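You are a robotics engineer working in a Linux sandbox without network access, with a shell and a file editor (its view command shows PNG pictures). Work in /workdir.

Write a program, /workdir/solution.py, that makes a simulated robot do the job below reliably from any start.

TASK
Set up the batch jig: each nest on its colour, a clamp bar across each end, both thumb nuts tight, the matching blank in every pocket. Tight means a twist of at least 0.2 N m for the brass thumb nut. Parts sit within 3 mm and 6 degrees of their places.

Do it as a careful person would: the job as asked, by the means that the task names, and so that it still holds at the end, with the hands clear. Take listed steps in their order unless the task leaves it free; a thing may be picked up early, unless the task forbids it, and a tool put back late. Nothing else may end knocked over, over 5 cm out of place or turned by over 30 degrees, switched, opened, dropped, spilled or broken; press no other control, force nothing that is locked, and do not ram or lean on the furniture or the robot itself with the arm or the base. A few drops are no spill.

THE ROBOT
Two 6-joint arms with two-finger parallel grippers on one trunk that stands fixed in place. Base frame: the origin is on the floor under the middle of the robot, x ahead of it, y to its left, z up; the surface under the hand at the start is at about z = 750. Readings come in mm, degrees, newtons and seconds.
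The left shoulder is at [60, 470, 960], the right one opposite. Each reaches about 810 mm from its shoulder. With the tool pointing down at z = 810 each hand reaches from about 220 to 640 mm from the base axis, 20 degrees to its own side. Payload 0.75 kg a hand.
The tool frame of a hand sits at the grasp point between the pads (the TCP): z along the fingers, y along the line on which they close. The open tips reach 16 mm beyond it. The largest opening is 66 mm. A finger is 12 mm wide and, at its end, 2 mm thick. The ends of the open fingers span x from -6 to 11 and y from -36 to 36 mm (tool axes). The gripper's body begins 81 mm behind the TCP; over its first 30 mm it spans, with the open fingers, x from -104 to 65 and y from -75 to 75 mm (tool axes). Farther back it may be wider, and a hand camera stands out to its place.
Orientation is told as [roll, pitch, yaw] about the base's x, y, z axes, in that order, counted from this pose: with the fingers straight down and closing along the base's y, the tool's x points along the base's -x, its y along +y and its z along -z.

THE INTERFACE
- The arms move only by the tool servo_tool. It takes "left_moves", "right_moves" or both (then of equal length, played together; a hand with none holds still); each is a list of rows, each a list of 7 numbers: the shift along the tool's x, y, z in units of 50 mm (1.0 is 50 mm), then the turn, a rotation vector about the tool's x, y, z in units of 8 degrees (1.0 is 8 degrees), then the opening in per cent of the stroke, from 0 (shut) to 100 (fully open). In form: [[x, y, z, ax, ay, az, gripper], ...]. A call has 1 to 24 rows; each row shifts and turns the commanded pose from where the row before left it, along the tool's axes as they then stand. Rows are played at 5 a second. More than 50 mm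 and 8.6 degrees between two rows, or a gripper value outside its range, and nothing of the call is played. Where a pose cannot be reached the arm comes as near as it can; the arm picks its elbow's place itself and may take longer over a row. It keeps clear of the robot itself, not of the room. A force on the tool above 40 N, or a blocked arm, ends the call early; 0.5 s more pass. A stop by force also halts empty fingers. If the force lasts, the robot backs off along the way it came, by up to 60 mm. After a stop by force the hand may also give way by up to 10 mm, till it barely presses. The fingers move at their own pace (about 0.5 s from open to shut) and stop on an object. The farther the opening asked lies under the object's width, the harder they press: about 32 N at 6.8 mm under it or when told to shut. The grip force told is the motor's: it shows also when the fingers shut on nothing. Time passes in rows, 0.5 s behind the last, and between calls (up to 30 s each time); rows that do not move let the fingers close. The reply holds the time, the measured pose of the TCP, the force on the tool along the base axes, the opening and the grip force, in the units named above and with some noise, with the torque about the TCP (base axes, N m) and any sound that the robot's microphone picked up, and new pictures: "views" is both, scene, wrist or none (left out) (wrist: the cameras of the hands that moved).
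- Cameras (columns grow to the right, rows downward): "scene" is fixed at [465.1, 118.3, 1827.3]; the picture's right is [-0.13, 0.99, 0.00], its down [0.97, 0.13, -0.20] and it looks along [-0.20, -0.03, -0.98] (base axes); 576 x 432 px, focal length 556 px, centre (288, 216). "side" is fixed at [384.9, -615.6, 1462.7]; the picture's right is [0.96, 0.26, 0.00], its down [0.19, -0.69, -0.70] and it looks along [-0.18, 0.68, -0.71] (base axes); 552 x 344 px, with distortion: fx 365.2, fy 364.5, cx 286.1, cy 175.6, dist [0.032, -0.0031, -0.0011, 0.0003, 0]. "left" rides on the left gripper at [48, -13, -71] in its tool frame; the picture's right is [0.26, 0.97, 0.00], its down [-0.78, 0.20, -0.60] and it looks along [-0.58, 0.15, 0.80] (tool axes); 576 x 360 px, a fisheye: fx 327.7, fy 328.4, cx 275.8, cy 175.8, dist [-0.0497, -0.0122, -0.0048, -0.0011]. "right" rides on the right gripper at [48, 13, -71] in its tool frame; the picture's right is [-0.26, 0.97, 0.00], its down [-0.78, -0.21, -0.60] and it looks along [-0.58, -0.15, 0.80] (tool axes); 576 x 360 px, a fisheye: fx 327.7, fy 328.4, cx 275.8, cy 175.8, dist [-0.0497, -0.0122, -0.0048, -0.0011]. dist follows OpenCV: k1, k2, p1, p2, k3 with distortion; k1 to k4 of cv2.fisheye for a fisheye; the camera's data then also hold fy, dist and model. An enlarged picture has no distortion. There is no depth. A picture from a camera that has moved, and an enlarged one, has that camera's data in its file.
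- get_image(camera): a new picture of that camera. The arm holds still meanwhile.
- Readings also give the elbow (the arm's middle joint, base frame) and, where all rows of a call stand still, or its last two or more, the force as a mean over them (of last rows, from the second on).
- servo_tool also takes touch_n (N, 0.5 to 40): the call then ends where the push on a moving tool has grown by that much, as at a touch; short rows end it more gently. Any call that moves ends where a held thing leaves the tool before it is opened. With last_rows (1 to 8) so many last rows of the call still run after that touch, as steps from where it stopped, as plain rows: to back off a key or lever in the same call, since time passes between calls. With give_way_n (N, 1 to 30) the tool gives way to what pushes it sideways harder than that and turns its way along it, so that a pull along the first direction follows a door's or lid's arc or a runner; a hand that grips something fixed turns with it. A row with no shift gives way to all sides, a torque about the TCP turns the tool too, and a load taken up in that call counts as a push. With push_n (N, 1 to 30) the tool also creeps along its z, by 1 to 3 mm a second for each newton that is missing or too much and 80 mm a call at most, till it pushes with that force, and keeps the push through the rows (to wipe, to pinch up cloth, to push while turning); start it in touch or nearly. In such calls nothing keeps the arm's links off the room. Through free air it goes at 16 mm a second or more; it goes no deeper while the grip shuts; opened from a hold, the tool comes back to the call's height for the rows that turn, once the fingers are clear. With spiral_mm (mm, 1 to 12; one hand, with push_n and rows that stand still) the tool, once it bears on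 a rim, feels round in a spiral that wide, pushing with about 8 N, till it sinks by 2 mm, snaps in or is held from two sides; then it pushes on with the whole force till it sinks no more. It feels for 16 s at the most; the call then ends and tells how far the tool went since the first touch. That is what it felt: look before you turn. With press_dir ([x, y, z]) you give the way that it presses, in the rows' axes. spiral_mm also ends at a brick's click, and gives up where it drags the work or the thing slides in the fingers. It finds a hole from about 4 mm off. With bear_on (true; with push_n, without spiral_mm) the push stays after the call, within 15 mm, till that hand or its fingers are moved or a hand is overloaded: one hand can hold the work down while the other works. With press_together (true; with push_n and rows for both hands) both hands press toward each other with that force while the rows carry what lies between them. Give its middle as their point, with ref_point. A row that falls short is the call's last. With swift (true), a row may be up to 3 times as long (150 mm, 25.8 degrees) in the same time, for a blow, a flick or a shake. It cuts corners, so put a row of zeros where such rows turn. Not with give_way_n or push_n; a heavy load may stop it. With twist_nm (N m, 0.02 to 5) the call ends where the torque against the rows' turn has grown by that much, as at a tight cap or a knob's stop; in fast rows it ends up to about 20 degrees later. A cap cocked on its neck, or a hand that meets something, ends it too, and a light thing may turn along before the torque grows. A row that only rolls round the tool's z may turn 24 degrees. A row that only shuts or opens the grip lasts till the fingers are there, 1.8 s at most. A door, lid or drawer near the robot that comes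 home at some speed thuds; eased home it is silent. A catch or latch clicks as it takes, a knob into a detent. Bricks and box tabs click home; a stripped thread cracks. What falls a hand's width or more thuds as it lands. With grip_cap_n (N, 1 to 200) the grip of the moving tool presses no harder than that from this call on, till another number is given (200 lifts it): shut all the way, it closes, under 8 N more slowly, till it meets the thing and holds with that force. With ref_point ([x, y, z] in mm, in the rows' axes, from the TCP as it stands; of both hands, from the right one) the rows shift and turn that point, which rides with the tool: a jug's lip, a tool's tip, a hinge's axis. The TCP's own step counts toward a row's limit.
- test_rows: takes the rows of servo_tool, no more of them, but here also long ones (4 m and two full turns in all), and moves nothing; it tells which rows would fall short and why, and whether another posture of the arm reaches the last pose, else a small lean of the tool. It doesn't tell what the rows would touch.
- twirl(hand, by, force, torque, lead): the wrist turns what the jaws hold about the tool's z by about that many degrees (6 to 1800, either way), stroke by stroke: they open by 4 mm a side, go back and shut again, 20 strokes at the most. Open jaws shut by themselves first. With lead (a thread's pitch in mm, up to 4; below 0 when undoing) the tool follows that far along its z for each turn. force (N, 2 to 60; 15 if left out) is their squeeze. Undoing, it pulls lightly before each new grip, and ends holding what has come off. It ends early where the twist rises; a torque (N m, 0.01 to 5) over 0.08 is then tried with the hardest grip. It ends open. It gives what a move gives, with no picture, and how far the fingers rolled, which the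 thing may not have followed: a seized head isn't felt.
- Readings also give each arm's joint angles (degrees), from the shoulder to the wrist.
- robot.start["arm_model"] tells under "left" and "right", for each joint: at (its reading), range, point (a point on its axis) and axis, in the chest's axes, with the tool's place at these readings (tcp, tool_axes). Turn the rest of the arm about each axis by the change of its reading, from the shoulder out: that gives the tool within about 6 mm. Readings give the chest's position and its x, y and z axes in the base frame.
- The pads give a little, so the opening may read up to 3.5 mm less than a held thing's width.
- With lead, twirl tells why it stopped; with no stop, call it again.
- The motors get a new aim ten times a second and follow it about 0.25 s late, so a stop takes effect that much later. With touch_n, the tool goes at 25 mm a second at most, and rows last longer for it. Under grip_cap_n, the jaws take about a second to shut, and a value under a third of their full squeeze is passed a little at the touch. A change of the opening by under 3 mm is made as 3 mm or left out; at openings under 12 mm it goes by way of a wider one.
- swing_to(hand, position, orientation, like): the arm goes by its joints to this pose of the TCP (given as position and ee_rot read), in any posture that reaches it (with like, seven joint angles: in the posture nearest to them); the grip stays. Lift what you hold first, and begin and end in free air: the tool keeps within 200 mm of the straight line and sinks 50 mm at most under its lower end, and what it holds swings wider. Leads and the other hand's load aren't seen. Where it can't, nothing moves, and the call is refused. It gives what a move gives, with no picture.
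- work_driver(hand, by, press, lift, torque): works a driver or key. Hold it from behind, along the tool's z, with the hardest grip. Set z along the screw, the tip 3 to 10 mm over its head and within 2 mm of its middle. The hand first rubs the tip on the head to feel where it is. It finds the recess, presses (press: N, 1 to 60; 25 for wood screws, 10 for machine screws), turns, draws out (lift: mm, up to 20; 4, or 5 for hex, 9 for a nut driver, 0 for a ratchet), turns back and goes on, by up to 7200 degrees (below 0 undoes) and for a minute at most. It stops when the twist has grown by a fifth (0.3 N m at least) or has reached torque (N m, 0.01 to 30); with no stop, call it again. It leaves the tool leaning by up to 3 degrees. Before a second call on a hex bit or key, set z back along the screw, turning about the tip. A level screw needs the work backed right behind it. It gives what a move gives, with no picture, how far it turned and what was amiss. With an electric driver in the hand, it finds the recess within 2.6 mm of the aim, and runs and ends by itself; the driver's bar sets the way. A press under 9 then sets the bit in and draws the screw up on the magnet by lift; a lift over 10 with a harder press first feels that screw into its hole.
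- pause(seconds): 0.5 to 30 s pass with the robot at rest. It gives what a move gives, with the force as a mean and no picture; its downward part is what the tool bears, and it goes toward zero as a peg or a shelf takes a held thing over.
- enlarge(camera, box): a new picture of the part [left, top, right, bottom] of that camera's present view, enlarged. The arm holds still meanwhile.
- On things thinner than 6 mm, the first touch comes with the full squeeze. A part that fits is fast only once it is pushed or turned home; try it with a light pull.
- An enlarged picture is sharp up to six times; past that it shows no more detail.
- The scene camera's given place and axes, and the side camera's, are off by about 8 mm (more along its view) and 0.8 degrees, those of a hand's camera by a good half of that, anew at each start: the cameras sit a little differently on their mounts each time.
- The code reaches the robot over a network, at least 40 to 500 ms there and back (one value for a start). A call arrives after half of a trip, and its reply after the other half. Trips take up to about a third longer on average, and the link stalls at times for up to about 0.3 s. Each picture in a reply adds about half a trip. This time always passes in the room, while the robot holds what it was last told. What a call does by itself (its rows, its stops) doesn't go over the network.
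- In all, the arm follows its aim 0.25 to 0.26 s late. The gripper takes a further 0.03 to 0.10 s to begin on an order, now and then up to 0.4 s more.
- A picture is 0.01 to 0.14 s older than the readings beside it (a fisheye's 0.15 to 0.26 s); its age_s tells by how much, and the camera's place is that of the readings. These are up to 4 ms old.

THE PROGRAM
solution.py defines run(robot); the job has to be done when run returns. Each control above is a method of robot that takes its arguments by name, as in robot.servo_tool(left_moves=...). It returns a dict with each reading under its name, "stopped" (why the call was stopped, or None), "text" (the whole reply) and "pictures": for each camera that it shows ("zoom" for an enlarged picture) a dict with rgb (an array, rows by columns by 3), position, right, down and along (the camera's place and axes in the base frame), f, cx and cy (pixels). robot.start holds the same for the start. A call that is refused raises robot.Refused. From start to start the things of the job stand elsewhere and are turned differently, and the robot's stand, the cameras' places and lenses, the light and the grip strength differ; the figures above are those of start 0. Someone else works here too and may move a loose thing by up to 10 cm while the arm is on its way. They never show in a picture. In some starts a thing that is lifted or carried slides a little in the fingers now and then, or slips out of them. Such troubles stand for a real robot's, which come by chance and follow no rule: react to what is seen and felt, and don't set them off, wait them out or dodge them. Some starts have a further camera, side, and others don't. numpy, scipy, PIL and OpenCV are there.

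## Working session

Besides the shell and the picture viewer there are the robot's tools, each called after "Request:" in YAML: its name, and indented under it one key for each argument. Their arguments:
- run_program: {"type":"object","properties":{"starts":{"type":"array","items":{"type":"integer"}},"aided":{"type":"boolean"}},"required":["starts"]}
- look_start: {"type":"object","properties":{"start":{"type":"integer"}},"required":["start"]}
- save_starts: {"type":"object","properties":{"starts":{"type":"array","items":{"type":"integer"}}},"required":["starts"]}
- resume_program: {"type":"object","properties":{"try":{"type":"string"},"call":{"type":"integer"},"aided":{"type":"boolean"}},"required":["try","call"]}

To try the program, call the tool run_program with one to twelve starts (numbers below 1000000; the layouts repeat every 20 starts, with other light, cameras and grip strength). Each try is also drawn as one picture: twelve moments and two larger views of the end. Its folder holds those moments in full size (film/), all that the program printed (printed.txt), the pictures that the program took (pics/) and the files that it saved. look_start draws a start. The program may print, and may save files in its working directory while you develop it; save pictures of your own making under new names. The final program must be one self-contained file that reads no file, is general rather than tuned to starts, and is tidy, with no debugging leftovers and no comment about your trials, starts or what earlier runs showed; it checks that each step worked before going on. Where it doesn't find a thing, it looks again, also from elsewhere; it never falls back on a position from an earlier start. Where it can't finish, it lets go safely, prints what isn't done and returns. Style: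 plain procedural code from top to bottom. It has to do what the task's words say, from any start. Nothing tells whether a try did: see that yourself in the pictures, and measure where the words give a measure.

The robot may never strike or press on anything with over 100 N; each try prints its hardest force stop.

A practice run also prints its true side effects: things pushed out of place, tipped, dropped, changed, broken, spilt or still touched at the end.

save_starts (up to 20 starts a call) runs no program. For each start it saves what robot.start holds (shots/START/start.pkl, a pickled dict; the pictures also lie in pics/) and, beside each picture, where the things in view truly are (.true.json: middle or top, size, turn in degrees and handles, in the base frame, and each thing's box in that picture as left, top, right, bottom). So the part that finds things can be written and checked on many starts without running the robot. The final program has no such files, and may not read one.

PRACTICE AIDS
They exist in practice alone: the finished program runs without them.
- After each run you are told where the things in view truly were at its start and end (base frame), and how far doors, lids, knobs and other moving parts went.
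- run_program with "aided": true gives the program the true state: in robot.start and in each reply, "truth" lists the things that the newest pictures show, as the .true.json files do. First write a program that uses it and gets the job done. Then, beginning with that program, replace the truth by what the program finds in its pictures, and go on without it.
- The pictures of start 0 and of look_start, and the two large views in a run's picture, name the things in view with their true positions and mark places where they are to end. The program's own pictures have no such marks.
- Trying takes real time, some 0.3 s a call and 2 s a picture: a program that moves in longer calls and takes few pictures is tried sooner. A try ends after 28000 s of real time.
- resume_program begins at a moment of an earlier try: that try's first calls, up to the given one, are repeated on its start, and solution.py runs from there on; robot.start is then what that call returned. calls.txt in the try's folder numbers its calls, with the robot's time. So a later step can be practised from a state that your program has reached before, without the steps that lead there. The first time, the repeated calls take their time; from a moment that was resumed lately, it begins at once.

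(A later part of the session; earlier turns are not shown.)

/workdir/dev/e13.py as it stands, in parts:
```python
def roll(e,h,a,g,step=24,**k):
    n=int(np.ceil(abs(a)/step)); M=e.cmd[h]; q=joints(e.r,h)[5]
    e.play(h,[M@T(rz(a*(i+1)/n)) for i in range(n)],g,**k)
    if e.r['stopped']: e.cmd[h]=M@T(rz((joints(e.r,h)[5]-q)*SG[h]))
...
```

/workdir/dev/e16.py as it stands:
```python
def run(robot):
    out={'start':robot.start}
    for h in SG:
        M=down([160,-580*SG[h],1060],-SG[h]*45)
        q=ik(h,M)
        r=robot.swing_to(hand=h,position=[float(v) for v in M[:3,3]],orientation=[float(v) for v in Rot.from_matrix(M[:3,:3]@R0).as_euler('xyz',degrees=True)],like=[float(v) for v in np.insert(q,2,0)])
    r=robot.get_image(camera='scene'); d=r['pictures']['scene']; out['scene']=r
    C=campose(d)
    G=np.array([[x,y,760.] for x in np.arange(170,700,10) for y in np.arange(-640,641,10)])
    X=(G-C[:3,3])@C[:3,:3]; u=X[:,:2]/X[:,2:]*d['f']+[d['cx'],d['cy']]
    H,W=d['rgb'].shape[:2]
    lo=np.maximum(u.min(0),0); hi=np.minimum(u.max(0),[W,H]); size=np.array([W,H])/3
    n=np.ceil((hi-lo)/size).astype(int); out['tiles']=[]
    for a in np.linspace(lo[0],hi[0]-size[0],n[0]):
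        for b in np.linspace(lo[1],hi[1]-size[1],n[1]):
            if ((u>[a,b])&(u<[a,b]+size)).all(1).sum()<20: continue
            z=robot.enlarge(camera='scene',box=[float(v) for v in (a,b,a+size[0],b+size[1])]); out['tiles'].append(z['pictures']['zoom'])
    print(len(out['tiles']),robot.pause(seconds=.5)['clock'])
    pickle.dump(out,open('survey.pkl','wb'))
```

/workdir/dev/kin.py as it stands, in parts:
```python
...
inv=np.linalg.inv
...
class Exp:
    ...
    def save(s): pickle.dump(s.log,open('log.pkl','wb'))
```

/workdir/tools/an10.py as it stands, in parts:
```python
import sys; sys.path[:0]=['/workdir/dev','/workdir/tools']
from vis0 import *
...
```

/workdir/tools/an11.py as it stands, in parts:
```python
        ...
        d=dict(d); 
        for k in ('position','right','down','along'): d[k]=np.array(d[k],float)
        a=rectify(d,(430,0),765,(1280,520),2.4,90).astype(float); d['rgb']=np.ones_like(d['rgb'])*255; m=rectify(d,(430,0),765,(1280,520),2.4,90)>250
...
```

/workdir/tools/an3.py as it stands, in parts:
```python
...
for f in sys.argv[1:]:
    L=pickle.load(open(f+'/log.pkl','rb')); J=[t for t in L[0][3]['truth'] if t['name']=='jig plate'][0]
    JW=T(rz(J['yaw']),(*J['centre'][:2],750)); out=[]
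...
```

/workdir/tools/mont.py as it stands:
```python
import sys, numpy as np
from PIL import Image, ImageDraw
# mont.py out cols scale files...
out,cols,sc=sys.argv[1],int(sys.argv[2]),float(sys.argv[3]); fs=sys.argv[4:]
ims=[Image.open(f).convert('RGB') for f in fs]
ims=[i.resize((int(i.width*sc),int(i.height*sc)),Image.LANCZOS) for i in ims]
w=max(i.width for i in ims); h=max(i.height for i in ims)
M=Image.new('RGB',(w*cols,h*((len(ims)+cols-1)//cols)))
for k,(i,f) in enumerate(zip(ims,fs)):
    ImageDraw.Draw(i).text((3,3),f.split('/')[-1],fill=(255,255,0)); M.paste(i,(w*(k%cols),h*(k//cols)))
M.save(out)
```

View /workdir/view/a.png

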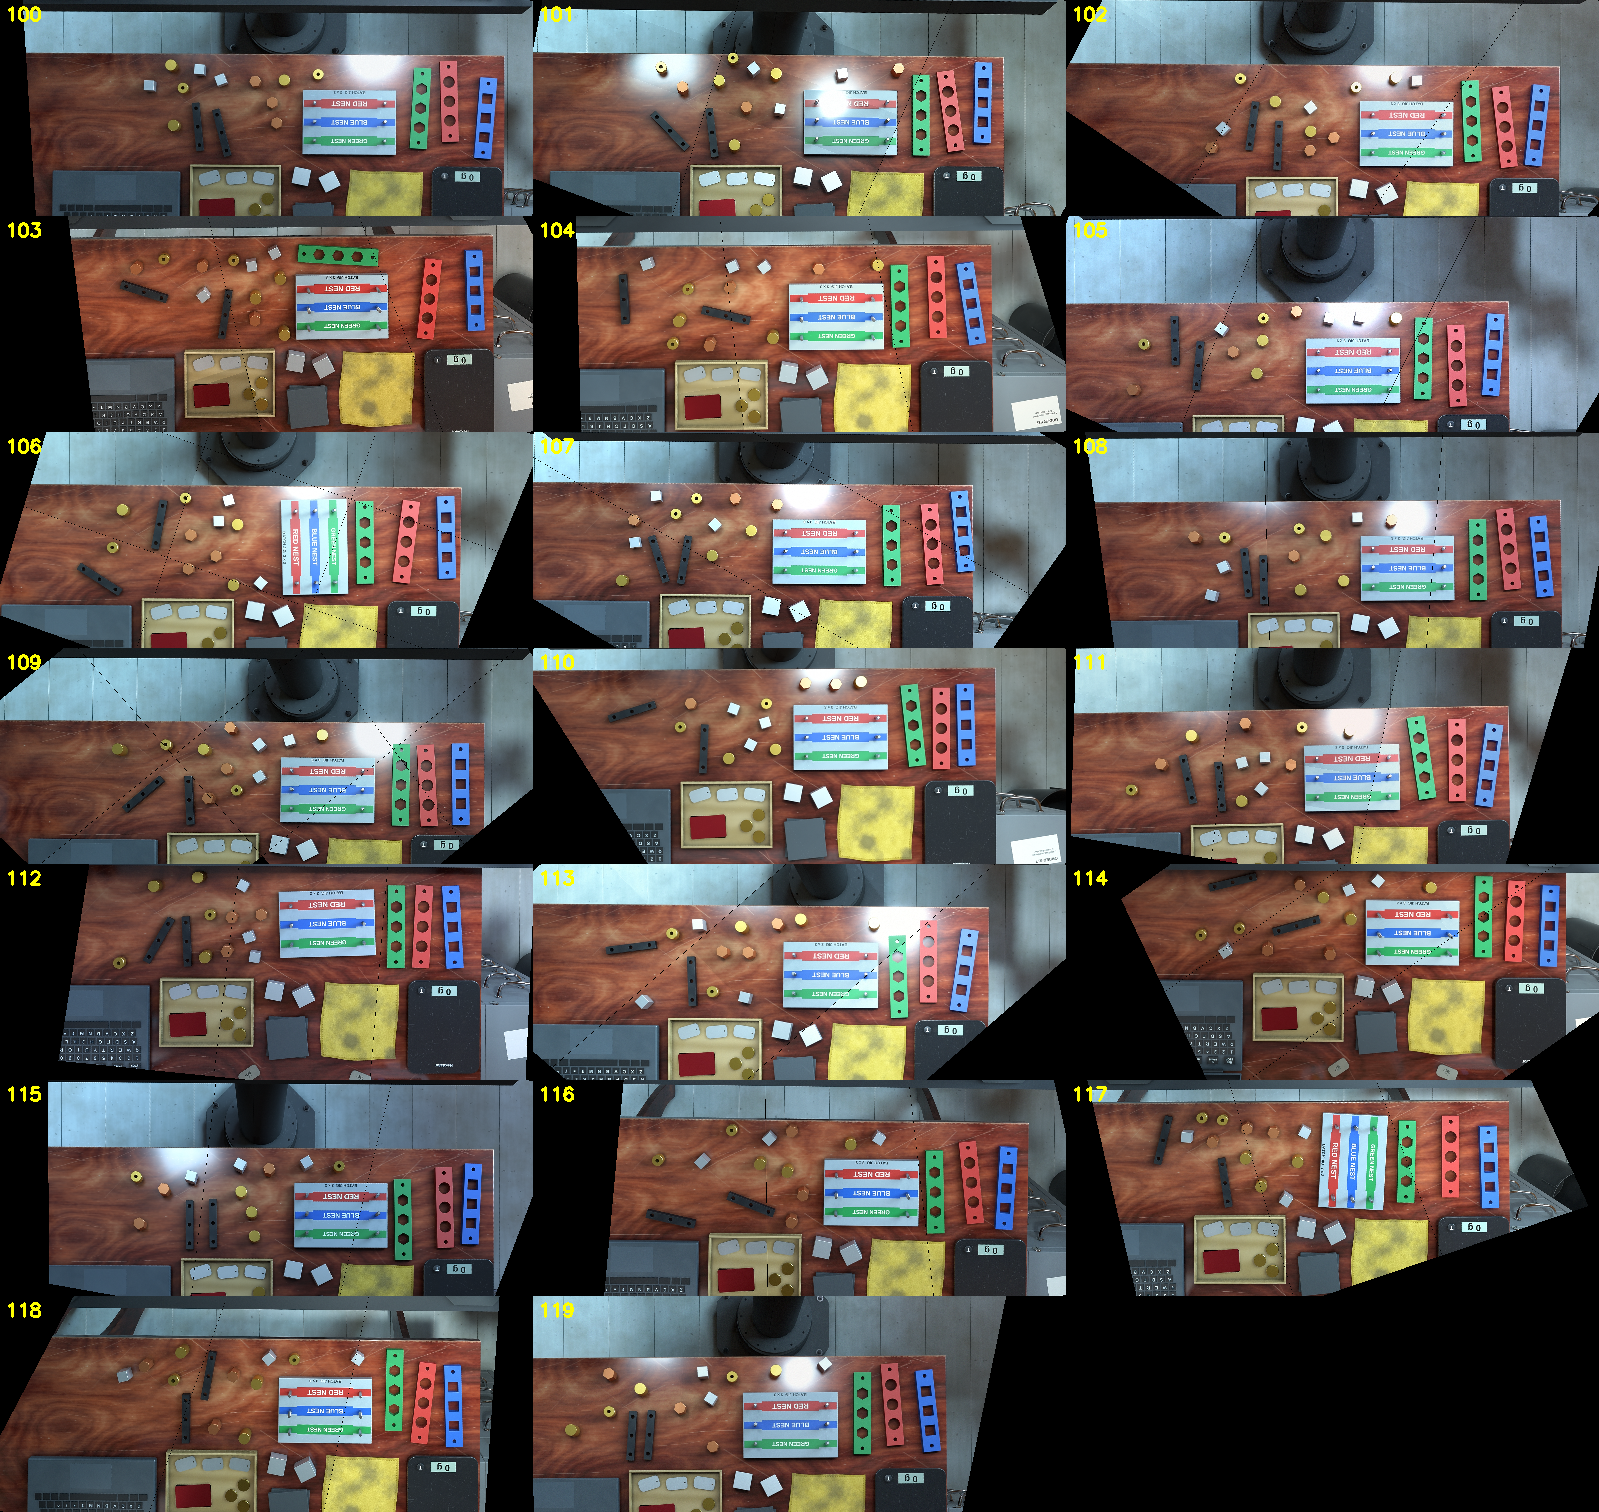

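```bash
mkdir -p /workdir/src && cd /workdir && cat > src/a_head.py <<'E'
"""Set up the batch jig: nests, clamp bars, thumb nuts, blanks.

The fixed camera finds the things. Each arm is calibrated on the jig with its hand camera, and
every grip and every insertion is aimed by fitting edge models of the parts to hand pictures.
Lengths are in mm, angles in degrees; poses are 4 x 4 matrices in a frame whose table is level.
"""
import itertools
from types import SimpleNamespace as Record

import cv2
import numpy as np
from numpy.linalg import inv, norm
from scipy.optimize import least_squares
from scipy.spatial import ConvexHull
from scipy.spatial.transform import Rotation


class Trouble(Exception):
    """A step did not go as it should; the table has to be looked over again."""


# ---------------------------------------------------------------- poses

def frame(axes, origin=(0, 0, 0)):
    pose = np.eye(4)
    pose[:3, :3], pose[:3, 3] = axes, origin
    return pose


def shift(x=0, y=0, z=0):
    return frame(np.eye(3), (x, y, z))


def turn(axis, angle):
    i, j = {'x': (1, 2), 'y': (2, 0), 'z': (0, 1)}[axis]
    pose = np.eye(4)
    pose[i, i] = pose[j, j] = np.cos(np.radians(angle))
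    pose[j, i] = np.sin(np.radians(angle))
    pose[i, j] = -pose[j, i]
    return pose


def from_six(six):
    """The pose of a shift and a rotation vector."""
    return frame(Rotation.from_rotvec(six[3:], degrees=True).as_matrix(), six[:3])


def to_six(pose):
    return np.r_[pose[:3, 3], Rotation.from_matrix(pose[:3, :3]).as_rotvec(degrees=True)]


def apply(pose, points):
    return points @ pose[:3, :3].T + pose[:3, 3]


def heading(pose):
    return np.degrees(np.arctan2(pose[1, 0], pose[0, 0]))


def tilt(pose):
    return np.degrees(np.arccos(np.clip(pose[2, 2], -1, 1)))


def level(pose, z):
    """The same place and heading, lying flat at height z."""
    return shift(*pose[:2, 3], z) @ turn('z', heading(pose))


def apart(a, b):
    return norm(a[:2, 3] - b[:2, 3])


E
cat > src/b_shapes.py <<'E'
# ---------------------------------------------------------------- shapes

def polygon(corners, across):
    a = 2 * np.pi * np.arange(corners) / corners
    return across / 2 * np.c_[np.cos(a), np.sin(a)]


def circle(diameter):
    return polygon(40 if diameter > 15 else 16, diameter)


def hexagon(across_flats):
    return polygon(6, across_flats / np.cos(np.pi / 6))


def rectangle(length, width):
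    return np.array([[1, -1], [1, 1], [-1, 1], [-1, -1]]) * [length / 2, width / 2]


def layer(outline, z):
    return np.c_[outline, np.full(len(outline), z)]


def edge_samples(a, b, face1, face2, step):
    """Rows of point, direction and the two face normals along the edge from a to b."""
    count = int(np.ceil(norm(b - a) / step))
    points = a + np.outer((np.arange(count) + 0.5) / count, b - a)
    return np.hstack([points, np.tile(np.r_[(b - a) / norm(b - a), face1, face2], (count, 1))])


def solid(corners, step=2.0, marks=(), fillet=0.5):
    """A convex body; marks are the outlines of holes and prints on its top."""
    hull = ConvexHull(corners)
    normals, edges = hull.equations[:, :3], []
    for f, k in itertools.product(range(len(normals)), range(3)):
        g = hull.neighbors[f, k]
        if g > f and normals[f] @ normals[g] < 0.999:
            a, b = corners[np.delete(hull.simplices[f], k)]
            inset = 0.29 * fillet * (normals[f] + normals[g]) * (normals[f] @ normals[g] < 0.3)
            edges.append(edge_samples(a - inset, b - inset, normals[f], normals[g], step))
    up = np.array([0, 0, 1.0])
    for outline in marks:
        ring = layer(outline, corners[:, 2].max())
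        edges += [edge_samples(a, b, up, 0 * up, step) for a, b in zip(ring, np.roll(ring, -1, 0))]
    return Record(corners=corners, planes=np.unique(hull.equations.round(4), axis=0),
                  edges=np.vstack(edges))


def prism(outline, low, high, **more):
    return solid(np.vstack([layer(outline, low), layer(outline, high)]), **more)


def patches(colour, xs, ys, z):
    return colour, layer(np.array(list(itertools.product(xs, ys)), float), z)


def kind(solids, paint, symmetry, height, width=0, pinch=0, offsets=(0,)):
    """symmetry: the turn that leaves it the same; width: across the grip; pinch: the height
    of the finger tips over its foot; offsets: where along its length it may be taken."""
    return Record(solids=solids, paint=paint, symmetry=symmetry, height=height, width=width,
                  pinch=pinch, offsets=offsets)


def nest_kind(colour, pocket):
    marks = [pocket + [x, 0] for x in POCKETS] + [circle(9) + [x, 0] for x in (-PIN, PIN)]
    return kind([prism(rectangle(196, 41), 0, 10, marks=marks)],
                [patches(colour, (-70, -23.5, 23.5, 70), (-14, -7, 0, 7, 14), 10)],
                180, 10, 41, 1.5, (0, -24, -45))


def blank_kind(colour, outline, symmetry, width):
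    spots = np.linspace(-6, 6, 5)
    return kind([prism(outline, 0, 24, step=1.2)], [patches(colour, spots, spots, 24)],
                symmetry, 24, width, 12)


def jig_kind():
    half = np.array([[110.5, -8.6], [110.5, 8.6], [68, 8.6], [68, 11.8], [-68, 11.8], [-68, 8.6]])
    stripes = [np.vstack([half, -half]) + [0, y] for y in ROWS.values()]
    solids = [prism(rectangle(226, 156), 0, PLATE, marks=stripes, step=3)]
    for x, y in itertools.product((-PIN, PIN), ROWS.values()):
        top, tip = (39, 4.6) if y else (STUD, 6.4)
        rings = [layer(polygon(12, d) + [x, y], z) for d, z in ((8, PLATE), (8, top - 3), (tip, top))]
        solids.append(solid(np.vstack(rings), step=6))
    paint = [patches(colour, (-104, -97, -72, 72, 97, 104), (y - 4, y + 4), PLATE)
             for colour, y in ROWS.items()]
    return kind(solids, paint, 360, PLATE)


def nut_kind():
    head = [layer(circle(d), z) for d, z in ((25.4, 8), (25.4, 19.6), (23, 21))]
    solids = [solid(np.vstack(head), step=1.2, marks=[circle(8)]), prism(circle(16), 0, 8)]
    return kind(solids, [('brass', layer(circle(16), 21))], 0, 21, 25.5, 10)


TABLE = 750.0
PLATE, STUD = 14.0, 42.0                    # heights over the table
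PIN, POCKETS = 84.0, (-47.0, 0.0, 47.0)     # places along a nest
ROWS = {'red': -45.0, 'green': 45.0, 'blue': 0.0}
BLANK_FOR = {'red': 'seal', 'green': 'hexagon', 'blue': 'cube'}
KINDS = {
    'jig': jig_kind(),
    'red nest': nest_kind('red', circle(28)),
    'green nest': nest_kind('green', hexagon(25.6)),
    'blue nest': nest_kind('blue', rectangle(25, 25)),
    'bar': kind([prism(rectangle(118, 18), 0, 10,
                       marks=[circle(9.4) + [y, 0] for y in ROWS.values()])],
                [patches('black', (-33, -22, -12, 12, 22, 33), (-4, 0, 4), 10)],
                180, 10, 18, 1.5, (0, -22)),
    'nut': nut_kind(),
    'seal': blank_kind('brass', circle(27), 0, 27),
    'hexagon': blank_kind('copper', hexagon(24.6), 60, 24.6),
    'cube': blank_kind('steel', rectangle(24, 24), 90, 24),
}


def bodies(name, pose):
    return [(pose, body) for body in KINDS[name].solids]


E
cat > src/c_vision.py <<'E'
# ---------------------------------------------------------------- pictures

def make_view(picture, pose=None):
    """A picture with its lens and its camera's pose."""
    if pose is None:
        pose = frame(np.array([picture['right'], picture['down'], picture['along']]).T,
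                     picture['position'])
    rgb = cv2.GaussianBlur(np.asarray(picture['rgb'], np.float32), (0, 0), 0.6)
    return Record(rgb=rgb, pose=pose, centre=np.array([picture['cx'], picture['cy']]) - 0.5,
                  focal=np.array([picture['f'], picture.get('fy', picture['f'])]),
                  fisheye=picture['dist'] if picture.get('model') == 'fisheye' else None)


def project(view, points):
    local = apply(inv(view.pose), points)
    if view.fisheye is None:
        scale = 1 / np.maximum(local[..., 2], 1e-3)
    else:
        radius = np.hypot(local[..., 0], local[..., 1]) + 1e-9
        angle = np.minimum(np.arctan2(radius, local[..., 2]), 1.2)
        scale = angle * np.polyval([*view.fisheye[3::-1], 1], angle ** 2) / radius
    return local[..., :2] * scale[..., None] * view.focal + view.centre


def in_picture(view, pixels, border=2):
    return ((pixels > border) & (pixels < np.array(view.rgb.shape[1::-1]) - 1 - border)).all(-1)


def sample(view, pixels):
    return cv2.remap(view.rgb, pixels.astype(np.float32), None, cv2.INTER_LINEAR,
                     borderMode=cv2.BORDER_REPLICATE)


def hidden(view, points, screens):
    """Which points have one of the (pose, solid) screens between them and the camera."""
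    covered = np.zeros(len(points), bool)
    for pose, body in screens:
        local, eye = apply(inv(pose), points), apply(inv(pose), view.pose[:3, 3])
        start = local @ body.planes[:, :3].T + body.planes[:, 3]
        end = body.planes[:, :3] @ eye + body.planes[:, 3]
        crossing = start / (start - end + 1e-9)
        enter = np.where(start > end, crossing, 0).max(1)
        leave = np.where(start < end, crossing, 1).min(1)
        covered |= np.maximum(enter, 0) < np.minimum(leave, 1)
    return covered


def visible_edges(view, model, screens):
    """Points, directions and weights of the edges of the model that the camera can see."""
    found = []
    for k, (pose, body) in enumerate(model):
        sight = apply(inv(pose), view.pose[:3, 3]) - body.edges[:, :3]
        face1, face2 = body.edges[:, 6:9], body.edges[:, 9:12]
        front1, front2 = (sight * face1).sum(1) > 0, (sight * face2).sum(1) > 0
        crease = front1 & front2 & ((face1 * face2).sum(1) < 0.8)
        rows = np.c_[apply(pose, body.edges[:, :3]), body.edges[:, 3:6] @ pose[:3, :3].T,
                     np.where(crease, 0.5, 1)][crease | (front1 != front2)]
        rows = rows[in_picture(view, project(view, rows[:, :3]), 4)]
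        found.append(rows[~hidden(view, rows[:, :3], model[:k] + model[k + 1:] + screens)])
    return np.hsplit(np.vstack(found), [3, 6])


def edge_peaks(view, pixels, along, across, reach):
    """Places and strengths of the colour steps on a line across each edge point."""
    steps = np.arange(-reach - 1, reach + 1.01, 0.5)
    lines = pixels[:, None] + steps[:, None] * across[:, None]
    colours = sum(sample(view, lines + k * along[:, None]) for k in (-1.2, 0, 1.2)) / 3
    slope = norm(colours[:, 2:] - colours[:, :-2], axis=2)
    before, here, after = slope[:, :-2], slope[:, 1:-1], slope[:, 2:]
    places = steps[2:-2] + 0.25 * (before - after) / np.minimum(before - 2 * here + after, -1e-6)
    peak = (here > before) & (here >= after)
    return np.where(peak, places, 0), peak * here ** 2 / (here ** 2 + 50)


def fit(view, model, pose, play, screens=(), blur=4.0):
    """Move the model, a list of (pose, solid) that rides with pose, onto the picture's edges.

    play: how far each of the six coordinates may be off, in the axes of pose; blur: how many
    pixels the edges may be off at first. Gives the new pose, the share of the edges that was
    found, and the spread that is left."""
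    prior, now, spread = np.diag(1 / np.square(play)), pose, np.diag(np.square(play))
    for width in np.geomspace(blur, 0.7, 2 + int(np.log2(blur) * 1.5)):
        moved = now @ inv(pose)
        points, ways, trust = visible_edges(view, [(moved @ p, b) for p, b in model], list(screens))
        if len(points) < 12:
            return Record(pose=pose, share=0.0, count=0, spread=spread)
        pixels = project(view, points)
        along = project(view, points + 0.05 * ways) - pixels
        along /= norm(along, axis=1)[:, None] + 1e-12
        across = along[:, ::-1] * [1, -1]
        places, strength = edge_peaks(view, pixels, along, across, np.ceil(2.5 * width))
        local = apply(inv(now), points)
        slopes = np.stack([((project(view, apply(now @ from_six(0.01 * e), local)) - pixels)
                            * across).sum(1) / 0.01 for e in np.eye(6)], 1)
        step, gone = np.zeros(6), to_six(inv(pose) @ now)
        for _ in range(4):
            near = strength * np.exp(-0.5 * ((places - (slopes @ step)[:, None]) / width) ** 2)
            total = near.sum(1) + 1e-9
            weight = trust[:, 0] * total / (total + 0.15)
            weight *= min(1, 40 / weight.sum()) / (0.5 * width) ** 2
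            spread = inv(slopes.T @ (slopes * weight[:, None]) + prior)
            step = spread @ (slopes.T @ (weight * (near * places).sum(1) / total) - prior @ gone)
        now = now @ from_six(step)
    match = (strength * np.exp(-0.5 * (places - (slopes @ step)[:, None]) ** 2)).max(1)
    return Record(pose=now, share=np.average(match, weights=trust[:, 0]), count=len(match),
                  spread=spread)


def sweep(view, name, z, low, high, headings, grain, count):
    """The likeliest flat poses of a thing whose foot is at height z and whose middle lies
    between low and high, by the edge directions in a plan view at the height of its top."""
    edges = KINDS[name].solids[0].edges
    edges = edges[np.maximum(edges[:, 8], edges[:, 11]) > 0.99]
    rim = int(norm(edges[:, :2], axis=1).max() / grain) + 3
    xs, ys = (np.arange(a - rim * grain, b + rim * grain, grain) for a, b in zip(low, high))
    plane = np.dstack([*np.meshgrid(xs, ys), np.full((len(ys), len(xs)), z + KINDS[name].height)])
    pixels = project(view, plane)
    plan = cv2.GaussianBlur(sample(view, pixels), (0, 0), 0.7)
    gx, gy = (cv2.Sobel(plan, -1, *order, scale=1 / 8) for order in ((1, 0), (0, 1)))
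    scale = in_picture(view, pixels) / ((gx * gx + gy * gy).sum(2) + 40)
    fields = [(f.sum(2) * scale).astype(np.float32) for f in (gy * gy - gx * gx, -2 * gx * gy)]
    scores = []
    for angle in headings:
        spots = np.round(apply(turn('z', angle), edges[:, :3])[:, 1::-1] / grain).astype(int) + rim
        doubled = 2 * (np.arctan2(edges[:, 4], edges[:, 3]) + np.radians(angle))
        score = 0
        for field, values in zip(fields, (np.cos(doubled), np.sin(doubled))):
            pattern = np.zeros((2 * rim + 1, 2 * rim + 1), np.float32)
            np.add.at(pattern, tuple(spots.T), values / len(edges))
            score = score + cv2.matchTemplate(field, pattern, cv2.TM_CCORR)
        scores.append(score)
    best = np.max(scores, 0)
    peaks = np.argwhere(best == cv2.dilate(best, np.ones((9, 9), np.uint8)))
    peaks = peaks[np.argsort(-best[tuple(peaks.T)])[:count]]
    return [shift(xs[j + rim], ys[i + rim], z) @ turn('z', headings[np.argmax([s[i, j] for s in scores])])
            for i, j in peaks]


E
cat > tools/build.py <<'E'
import glob
src=''.join(open(f).read() for f in sorted(glob.glob('/workdir/src/[a-z]_*.py'))).rstrip()+'\n'
open('/workdir/jig.py','w').write(src)
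E
cat > tools/dv.py <<'E'
import sys,glob,pickle,json,time; sys.path.insert(0,'/workdir'); sys.path.insert(0,'/workdir/tools')
exec(open('/workdir/tools/build.py').read())
import jig as J
from jig import *
from PIL import Image
np.set_printoptions(precision=2,suppress=True,linewidth=200)
NAMES={'jig plate':'jig','red nest':'red nest','green nest':'green nest','blue nest':'blue nest','clamp bar':'bar','brass thumb nut':'nut','brass seal':'seal','copper hexagon':'hexagon','aluminium cube':'cube'}
def true_things(L):
    return [(NAMES[t['name']],shift(*t['centre'][:2],t['foot_top_z'][0])@turn('z',t['yaw'])) for t in L if t['name'] in NAMES]
def stitched(o):
    d=o['scene']['pictures']['scene']; big=dict(d); H,W=d['rgb'].shape[:2]
    rgb=cv2.resize(d['rgb'],None,fx=3,fy=3,interpolation=cv2.INTER_CUBIC)
    for t in o['tiles']:
        k=3*d['f']/t['f']
        A=np.array([[k,0,3*d['cx']-.5-k*(t['cx']-.5)],[0,k,3*d['cy']-.5-k*(t['cy']-.5)]])
        cv2.warpAffine(t['rgb'],A,(3*W,3*H),rgb,borderMode=cv2.BORDER_TRANSPARENT)
    big.update(rgb=rgb,f=3*d['f'],cx=3*d['cx'],cy=3*d['cy']); big.pop('fy',None)
    return make_view(big)
def load_survey(s):
    o=pickle.load(open(glob.glob(f'/workdir/runs/02[01]_start{s}/survey.pkl')[0],'rb'))
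    return o,stitched(o),true_things(o['scene']['truth'])
def draw(view,items,scale=2,screens=(),box=None):
    im=cv2.resize(np.clip(view.rgb,0,255).astype(np.uint8),None,fx=scale,fy=scale,interpolation=cv2.INTER_CUBIC)
    for model,col in items:
        P,_,_=visible_edges(view,model,list(screens))
        for u in (project(view,P)+.5)*scale-.5: cv2.circle(im,(int(u[0]*16),int(u[1]*16)),12,col,-1,cv2.LINE_AA,4)
    if box is not None: im=im[int(box[1]*scale):int(box[3]*scale),int(box[0]*scale):int(box[2]*scale)]
    return im
def sheet(ims,cols,out='/workdir/view/a.png'):
    h=max(i.shape[0] for i in ims); w=max(i.shape[1] for i in ims); M=np.zeros((h*((len(ims)+cols-1)//cols),w*cols,3),np.uint8)
    for k,i in enumerate(ims): M[h*(k//cols):h*(k//cols)+i.shape[0],w*(k%cols):w*(k%cols)+i.shape[1]]=i
    Image.fromarray(M).save(out)
def label(im,t):
    im=np.ascontiguousarray(im); cv2.putText(im,t,(3,12),0,.42,(0,0,0),3); cv2.putText(im,t,(3,12),0,.42,(255,255,0),1); return im
E
cat > tools/an12.py <<'E'
from dv import *
o,v,T=load_survey(100)
print({k:(x if k!='rgb' else x.shape) for k,x in o['tiles'][0].items()}); print({k:(x if k!='rgb' else x.shape) for k,x in o['scene']['pictures']['scene'].items()})
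out=[]
for s in range(100,120):
    o,v,T=load_survey(s); t0=time.time(); C={}
    for name,K in KINDS.items():
        big=name=='jig' or 'nest' in name or name=='bar'
        hs=np.arange(0,min(K.symmetry,180),2.5 if big else 10) if K.symmetry else [0]
        C[name]=[fit(v,bodies(name,p),p,[5,5,.1,.1,.1,5],blur=2) for p in sweep(v,name,TABLE,(180,-640),(680,640),hs,2 if big else 1,5 if big else 25)]
    out.append((s,C)); print(s,round(time.time()-t0,1),end='; ')
pickle.dump(out,open('view/cands.pkl','wb'))
E
python tools/an12.py
```

```text
{'position': array([ 580.8,   97.5, 2160.2]), 'right': array([0.04, 1.  , 0.  ]), 'down': array([ 0.97, -0.04, -0.22]), 'along': array([-0.22,  0.01, -0.98]), 'f': 1780.4, 'cx': 864.0, 'cy': 141.0, 'age_s': 0.096, 'rgb': (432, 576, 3)}
{'position': array([ 580.8,   97.5, 2160.2]), 'right': array([0.04, 1.  , 0.  ]), 'down': array([ 0.97, -0.04, -0.22]), 'along': array([-0.22,  0.01, -0.98]), 'f': 593.5, 'cx': 288.0, 'cy': 216.0, 'age_s': 0.11, 'rgb': (432, 576, 3)}
100 3.7; 101 3.4; 102 3.4; 103 3.5; 104 3.5; 105 3.3; 106 3.5; 107 3.3; 108 3.7; 109 3.3; 110 3.2; 111 3.4; 112 3.2; 113 3.1; 114 3.1; 115 3.1; 116 3.1; 117 3.2; 118 3.1; 119 3.0; 
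```

```bash
cd /workdir; cat > tools/an13.py <<'E'
from dv import *
out=pickle.load(open('view/cands.pkl','rb')); rows=[]
for s,C in out:
    o,v,T=load_survey(s)
    j=max(C['jig'],key=lambda f:f.share); tj=[p for n,p in T if n=='jig'][0]
    off=j.pose[:2,3]-tj[:2,3]; miss=[]
    for name,K in KINDS.items():
        seen=set()
        for rank,f in enumerate(C[name]):
            d=[(norm(f.pose[:2,3]-off-p[:2,3]),i) for i,(n,p) in enumerate(T)]; dd,i=min(d)
            what=T[i][0] if dd<9 else 'other'
            if what==name: seen.add(i)
            col=np.median(sample(v,project(v,apply(f.pose,K.paint[0][1]))[None])[0],0)
            rows.append((s,name,what,rank,f.share,col,f.pose[:2,3]-off,dd,f.pose[0,3]-j.pose[0,3]))
        miss+=[(name,p[:2,3]) for i,(n,p) in enumerate(T) if n==name and i not in seen]
    print(s,off,round(j.share,2),'missed',miss)
pickle.dump(rows,open('view/rows.pkl','wb'))
for name in KINDS:
    R=[r for r in rows if r[1]==name]; t=[r for r in R if r[2]==name]
    print(name,'true share',np.percentile([r[4] for r in t],[0,5,25,50]),'rank',max(r[3] for r in t),'err',np.percentile([r[7] for r in t],[50,100]))
    for w in set(r[2] for r in R)-{name}:
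        print('     ',w,np.percentile([r[4] for r in R if r[2]==w],[50,90,100]),end='')
    print()
ims=[]
for name in ('seal','nut','hexagon','cube','bar','red nest','green nest','blue nest'):
    t=sorted([r[5] for r in rows if r[1]==r[2]==name],key=lambda c:c.sum()); t=np.array(t)
    hsv=cv2.cvtColor((t/255).astype(np.float32)[None],cv2.COLOR_RGB2HSV)[0]; hsv[:,0]=(hsv[:,0]+40)%360-40
    print(name,'H',np.percentile(hsv[:,0],[0,5,50,95,100]),'S',np.percentile(hsv[:,1],[0,5,50,95,100]),'V',np.percentile(hsv[:,2],[0,5,50,95,100]))
E
python tools/an13.py
```

```text
100 [23.99  8.15] 0.69 missed []
101 [ 23.73 -17.21] 0.78 missed []
102 [  1.68 -12.39] 0.86 missed []
103 [ -1.16 -10.7 ] 0.65 missed [('bar', array([ 350., -293.])), ('hexagon', array([ 289., -309.]))]
104 [22.72 -2.18] 0.79 missed []
105 [2.19 9.4 ] 0.92 missed [('cube', array([415., -17.])), ('cube', array([413.,  57.]))]
106 [-21.74  -0.22] 0.71 missed []
107 [18.1   6.75] 0.76 missed []
108 [ 6.94 -9.85] 0.78 missed []
109 [21.01  6.54] 0.95 missed []
110 [-5.17  8.65] 0.89 missed []
111 [-8.01  6.08] 0.61 missed [('seal', array([379.,  36.]))]
112 [ 0.14 -4.72] 0.54 missed []
113 [ -3.61 -13.79] 0.7 missed [('bar', array([ 378., -387.])), ('seal', array([318., 192.]))]
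114 [-3.98  1.66] 0.77 missed []
115 [  4.97 -11.71] 0.75 missed []
116 [  1.8  -18.89] 0.79 missed []
117 [ 3.25 10.93] 0.87 missed []
118 [ 6.09 -0.29] 0.77 missed [('hexagon', array([ 334., -295.]))]
119 [-10.14 -11.95] 0.78 missed []
jig true share [0.54 0.61 0.71 0.77] rank 0 err [0. 0.]
      other [0.37 0.6  0.68]
red nest true share [0.68 0.69 0.79 0.89] rank 0 err [2.27 6.66]
      green nest [0.75 0.8  0.8 ]      other [0.58 0.65 0.69]      blue nest [0.67 0.71 0.72]
green nest true share [0.63 0.64 0.76 0.87] rank 1 err [1.61 4.44]
      red nest [0.77 0.83 0.86]      blue nest [0.76 0.81 0.81]      other [0.6  0.66 0.68]
blue nest true share [0.71 0.74 0.81 0.88] rank 0 err [3.37 8.07]
      green nest [0.72 0.78 0.8 ]      red nest [0.69 0.75 0.76]      other [0.57 0.63 0.66]
bar true share [0.6  0.61 0.74 0.79] rank 1 err [3.87 8.26]
      other [0.43 0.56 0.83]
nut true share [0.68 0.7  0.71 0.75] rank 1 err [2.28 6.67]
      blue nest [0.3  0.4  0.46]      other [0.4  0.5  0.86]      green nest [0.39 0.48 0.53]      seal [0.53 0.6  0.62]      hexagon [0.51 0.57 0.58]      cube [0.37 0.43 0.43]      bar [0.26 0.33 0.34]      jig [0.47 0.47 0.47]      red nest [0.35 0.46 0.47]
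seal true share [0.67 0.71 0.76 0.8 ] rank 22 err [2.58 7.98]
      nut [0.51 0.57 0.65]      blue nest [0.38 0.46 0.53]      other [0.45 0.59 0.83]      green nest [0.5  0.58 0.66]      hexagon [0.56 0.67 0.71]      cube [0.44 0.52 0.58]      red nest [0.57 0.62 0.63]
hexagon true share [0.42 0.66 0.73 0.77] rank 23 err [2.51 8.86]
      nut [0.51 0.54 0.6 ]      blue nest [0.33 0.49 0.6 ]      other [0.39 0.56 0.83]      green nest [0.51 0.58 0.75]      seal [0.58 0.67 0.76]      cube [0.48 0.62 0.66]      red nest [0.4  0.47 0.55]
cube true share [0.39 0.68 0.83 0.88] rank 14 err [2.86 8.08]
      nut [0.4  0.46 0.48]      blue nest [0.52 0.64 0.69]      other [0.49 0.68 0.81]      seal [0.39 0.46 0.48]      jig [0.43 0.69 0.7 ]      red nest [0.43 0.48 0.49]
seal H [ 21.93  39.41  54.74  60.01 286.1 ] S [0.   0.27 0.52 0.64 0.69] V [0.41 0.47 0.69 0.99 1.  ]
nut H [40.44 45.23 54.55 60.12 61.01] S [0.04 0.39 0.51 0.64 0.67] V [0.46 0.49 0.74 0.98 0.99]
hexagon H [20.71 22.72 25.76 47.63 60.08] S [0.11 0.25 0.49 0.61 0.67] V [0.45 0.5  0.69 1.   1.  ]
cube H [ 23.65 169.89 194.77 206.92 209.53] S [0.01 0.01 0.17 0.27 0.33] V [0.56 0.65 0.92 1.   1.  ]
bar H [198.75 201.35 205.34 210.88 213.48] S [0.1  0.21 0.3  0.36 0.37] V [0.16 0.18 0.25 0.31 0.31]
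red nest H [-9.02 -8.5  -2.34  1.69  2.59] S [0.4  0.45 0.49 0.62 0.67] V [0.64 0.7  0.91 0.97 0.99]
green nest H [141.   145.77 150.93 156.17 157.8 ] S [0.55 0.55 0.59 0.66 0.68] V [0.58 0.6  0.83 0.89 0.94]
blue nest H [210.85 211.5  215.39 219.43 220.53] S [0.46 0.5  0.63 0.74 0.76] V [0.88 0.91 0.96 1.   1.  ]
```

```bash
cd /workdir; cat > tools/an14.py <<'E'
from dv import *
rows=pickle.load(open('view/rows.pkl','rb')); out=dict(pickle.load(open('view/cands.pkl','rb'))); ims=[]
cases=[(105,415,-17,'m'),(105,413,57,'m'),(111,379,36,'m'),(113,318,192,'m'),(118,334,-295,'m'),(103,289,-309,'m')]
cases+=[(r[0],*r[6],'%s r%d %.2f'%(r[1],r[3],r[4])) for r in rows if r[1]==r[2] and r[1] in('seal','cube','hexagon','nut') and (r[3]>9 or r[4]<.66)]
cases+=[(r[0],*r[6],'F %s r%d %.2f'%(r[1],r[3],r[4])) for r in rows if r[2]=='other' and r[1] in('seal','cube','hexagon','nut') and r[4]>.72]
print(len(cases)); V={}
for s,x,y,t in cases[:60]:
    if s not in V: V[s]=load_survey(s)
    o,v,T=V[s]; j=max(out[s]['jig'],key=lambda f:f.share); tj=[p for n,p in T if n=='jig'][0]; off=j.pose[:2,3]-tj[:2,3]
    u=project(v,np.array([x+off[0],y+off[1],765.])); im=cv2.getRectSubPix(v.rgb,(90,90),tuple(float(a) for a in u))
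    ims.append(label(cv2.resize(im.astype(np.uint8),(160,160),interpolation=cv2.INTER_CUBIC),f'{s} {t}'))
sheet(ims,10)
E
python tools/an14.py
```

```text
66
```

View /workdir/view/a.png

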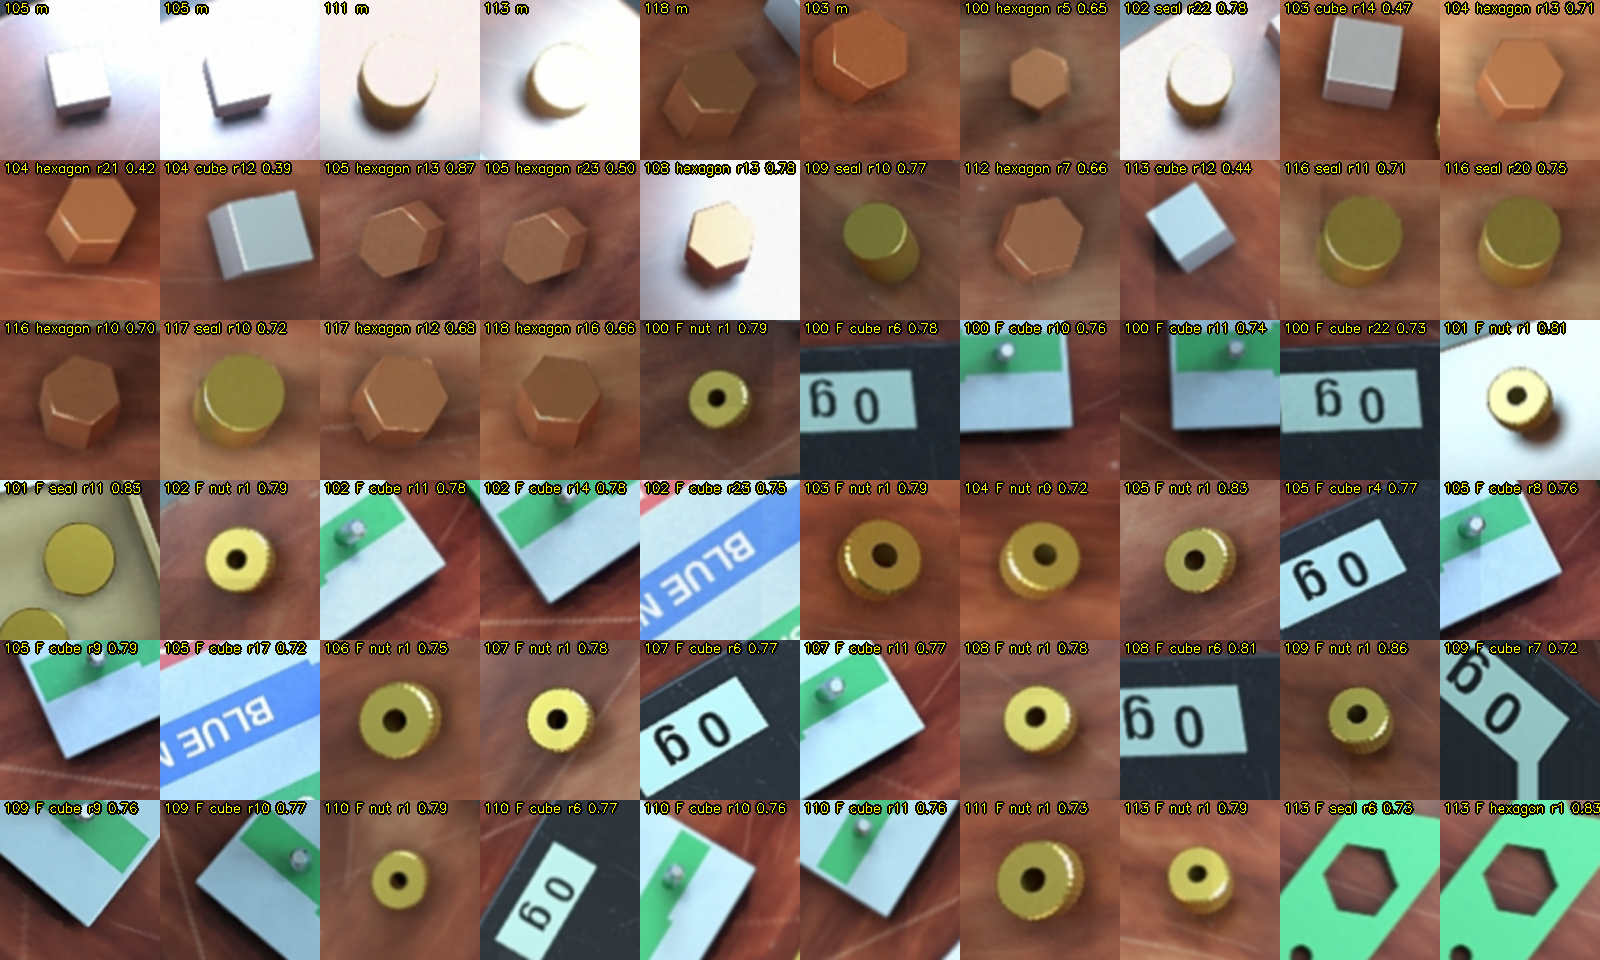

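```bash
cd /workdir; cat >> src/c_vision.py <<'E'
# Each colour is one or more boxes of (hue, saturation, value), from low to high.
COLOURS = {
    'red': [((-20, 0.22, 0.2), (9, 1, 1))],
    'green': [((115, 0.22, 0.15), (178, 1, 1))],
    'blue': [((200, 0.38, 0.2), (245, 1, 1))],
    'black': [((120, 0, 0), (290, 0.55, 0.5)), ((-60, 0, 0), (300, 0.2, 0.5))],
    'brass': [((37, 0.2, 0.25), (80, 1, 1))],
    'copper': [((14, 0.2, 0.25), (40, 1, 1))],
    'steel': [((130, 0, 0.3), (250, 0.4, 1)), ((-60, 0, 0.3), (300, 0.15, 1))],
}


def colour_match(view, name, pose, screens=()):
    """The share of a thing's top that has the right colour; glare counts as nearly right."""
    votes = [0.5]
    for colour, spots in KINDS[name].paint:
        points = apply(pose, spots)
        rgb = sample(view, project(view, points)[None]) / 255
        hsv = cv2.cvtColor(rgb, cv2.COLOR_RGB2HSV)[0]
        hsv[:, 0] = (hsv[:, 0] + 60) % 360 - 60
        right = np.any([((hsv >= a) & (hsv <= b)).all(1) for a, b in COLOURS[colour]], 0)
        glare = (rgb[0, :, :2] > 0.94).all(1)
        seen = in_picture(view, project(view, points)) & ~hidden(view, points, screens)
        votes += list(np.maximum(right, 0.8 * glare)[seen])
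    return np.mean(votes)


def judge(view, name, pose, play, screens=(), blur=3.0):
    """Fit one thing and score it by its edges and its colour."""
    result = fit(view, bodies(name, pose), pose, play, screens, blur)
    result.name = name
    result.score = result.share * (0.4 + 0.6 * colour_match(view, name, result.pose, screens))
    return result


def encloses(name, pose, point, margin=0.0):
    """Whether the point lies over the thing's outline, widened by margin."""
    half = KINDS[name].solids[0].corners[:, :2].max(0) + margin
    return bool((abs(apply(inv(pose), point)[:2]) < half).all())


def sightings(view, name, low, high, count, z=TABLE, screens=(), taken=()):
    """Places between low and high where the picture may show such a thing, best first."""
    long = KINDS[name].symmetry >= 180
    headings = np.arange(0, min(KINDS[name].symmetry, 180) or 1, 2.5 if long else 10)
    poses = sweep(view, name, z, low, high, headings, 2 if long else 1, 4 * count)
    poses = [p for p in poses if not any(encloses(t.name, t.pose, p[:3, 3]) for t in taken)][:count]
    if name == 'jig':
        poses += [p @ turn('z', 180) for p in poses]
    found = [judge(view, name, p, (5, 5, 0.5, 0.2, 0.2, 5), screens) for p in poses]
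    return sorted(found, key=lambda f: -f.score)


def choose(found, wanted, least):
    """The best sightings that do not overlap, as many of each name as are wanted."""
    chosen = []
    for f in sorted(found, key=lambda f: -f.score):
        room = wanted.count(f.name) > [c.name for c in chosen].count(f.name)
        if room and f.score > least and not any(
                encloses(a.name, a.pose, b.pose[:3, 3], 8) for c in chosen for a, b in ((c, f), (f, c))):
            chosen.append(f)
    return chosen


E
cat > tools/an15.py <<'E'
from dv import *
ims=[]
for s in range(100,120):
    o,v,T=load_survey(s); t0=time.time()
    js=sightings(v,'jig',(200,-400),(700,400),4); j=js[0]; far=apply(j.pose,KINDS['jig'].solids[0].corners)[:,0].max()
    lo,hi=(170,-650),(far+25,650); W=['red nest','green nest','blue nest','bar','bar']
    big=choose([f for n in set(W) for f in sightings(v,n,lo,hi,5,taken=[j])],W,.35)
    W=['nut']*2+['seal','cube','hexagon']*3
    F=[f for n in set(W) for f in sightings(v,n,lo,hi,40,taken=[j]+big)]
    small=choose(F,W,.3); tj=[p for n,p in T if n=='jig'][0]; C=tj@inv(j.pose)
    bad=[(n,p[:2,3]) for n,p in T if n!='jig' and not any(f.name==n and apart(C@f.pose,p)<10 for f in big+small)]
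    rest=[f for f in F if all(apart(f.pose,c.pose)>20 for c in small)]; r=max(rest,key=lambda f:f.score)
    marg=min((c.score-max([f.score for f in F if f.name!=c.name and apart(f.pose,c.pose)<15]+[0]),c.name) for c in small)
    print(s,'%.1fs'%(time.time()-t0),'jig %.2f/%.2f'%(j.score,js[1].score),len(big),len(small),'big %.2f'%min(f.score for f in big),'small',[(f.name,round(float(f.score),2)) for f in small[-2:]],'false %s %.2f'%(r.name,r.score),'margin %.2f %s'%marg,bad)
E
python tools/an15.py
```

```text
100 4.2s jig 0.73/0.44 5 11 big 0.60 small [('seal', 0.68), ('hexagon', 0.64)] false cube 0.50 margin 0.15 seal []
101 4.0s jig 0.83/0.53 5 11 big 0.84 small [('seal', 0.74), ('hexagon', 0.72)] false cube 0.48 margin 0.22 seal []
102 4.1s jig 0.88/0.54 5 11 big 0.80 small [('seal', 0.69), ('nut', 0.62)] false cube 0.53 margin 0.09 nut []
103 3.6s jig 0.72/0.44 5 11 big 0.77 small [('hexagon', 0.78), ('hexagon', 0.67)] false cube 0.44 margin 0.21 seal []
104 3.5s jig 0.87/0.53 5 11 big 0.72 small [('nut', 0.72), ('hexagon', 0.7)] false cube 0.53 margin 0.22 nut []
105 3.9s jig 0.93/0.56 5 11 big 0.85 small [('seal', 0.77), ('cube', 0.46)] false seal 0.45 margin 0.23 seal [('cube', array([413.,  57.]))]
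106 3.9s jig 0.77/0.46 5 11 big 0.73 small [('nut', 0.76), ('nut', 0.74)] false cube 0.56 margin 0.25 nut []
107 3.8s jig 0.82/0.50 5 11 big 0.78 small [('seal', 0.7), ('hexagon', 0.62)] false cube 0.47 margin -0.02 hexagon []
108 3.7s jig 0.85/0.51 5 11 big 0.81 small [('hexagon', 0.69), ('hexagon', 0.55)] false cube 0.41 margin 0.09 hexagon []
109 3.6s jig 0.94/0.57 5 11 big 0.85 small [('hexagon', 0.75), ('seal', 0.74)] false cube 0.46 margin 0.23 seal []
110 3.3s jig 0.88/0.54 5 11 big 0.76 small [('hexagon', 0.69), ('hexagon', 0.66)] false cube 0.48 margin -0.03 hexagon []
111 3.9s jig 0.68/0.42 5 11 big 0.66 small [('nut', 0.67), ('seal', 0.44)] false cube 0.52 margin 0.14 seal []
112 3.0s jig 0.65/0.40 5 11 big 0.60 small [('hexagon', 0.66), ('nut', 0.61)] false cube 0.52 margin 0.09 nut []
113 3.3s jig 0.76/0.46 5 11 big 0.78 small [('hexagon', 0.72), ('seal', 0.54)] false cube 0.51 margin 0.06 seal []
114 2.9s jig 0.83/0.50 5 11 big 0.68 small [('seal', 0.71), ('hexagon', 0.69)] false cube 0.46 margin 0.25 seal []
115 3.8s jig 0.83/0.50 5 11 big 0.75 small [('hexagon', 0.73), ('nut', 0.7)] false cube 0.41 margin 0.21 seal []
116 3.5s jig 0.82/0.50 5 11 big 0.75 small [('nut', 0.69), ('hexagon', 0.68)] false cube 0.55 margin 0.20 nut []
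117 3.7s jig 0.86/0.51 5 11 big 0.73 small [('nut', 0.7), ('hexagon', 0.67)] false cube 0.60 margin 0.28 nut []
118 3.9s jig 0.82/0.50 5 11 big 0.79 small [('hexagon', 0.65), ('hexagon', 0.64)] false cube 0.52 margin 0.32 nut []
119 3.9s jig 0.84/0.51 5 11 big 0.72 small [('nut', 0.7), ('seal', 0.69)] false cube 0.41 margin 0.25 seal []
```

```bash
cd /workdir; python tools/mont.py view/a.png 3 1 runs/008_start7/pics/{007_left,016_left,025_left,008_zoom,017_zoom,027_zoom}.png; cat runs/008_start7/pics/008_zoom.json; echo; cat runs/008_start7/pics/007_left.json; ls tools; cat tools/an7.py | head -60
```

```text
{"position": [364.4, 118.1, 893.5], "right": [0.7282, 0.6819, 0.0691], "down": [0.5033, -0.6004, 0.6215], "along": [0.4653, -0.4177, -0.7804], "f": 650.2, "cx": 290.0, "cy": 397.9, "age_s": 0.245}
{"position": [364.4, 118.0, 893.6], "right": [0.7281, 0.682, 0.0691], "down": [0.5033, -0.6002, 0.6217], "along": [0.4654, -0.4179, -0.7803], "f": 327.7, "cx": 275.8, "cy": 175.8, "fy": 328.4, "dist": [-0.0497, -0.0122, -0.0048, -0.0011], "model": "fisheye", "age_s": 0.253}an1.py
an10.py
an11.py
an12.py
an13.py
an14.py
an15.py
an2.py
an3.py
an4.py
an5.py
an6.py
an7.py
an8.py
an9.py
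build.py
common.py
dv.py
layouts.py
meas.py
mont.py
plot.py
sheet.py
import sys; sys.path.insert(0,'/workdir/dev')
from kin import *
np.set_printoptions(precision=2,suppress=True,linewidth=220,floatmode='fixed',sign=' ')
L=pickle.load(open('runs/006_start20/log.pkl','rb'))
h='left'; M0=None
for tag,_,cmd,r in L:
    if tag in('hyst2','hyst0'):
        if M0 is None: M0=pose(r,h); q0=ik(h,cmd)
        print(tag,'%.2f'%(ik(h,cmd)-q0)[int(tag[-1])],'ik',ik(h,pose(r,h))-q0,'jr',joints(r,h)-q0,'p',pose(r,h)[:3,3]-M0[:3,3])
```

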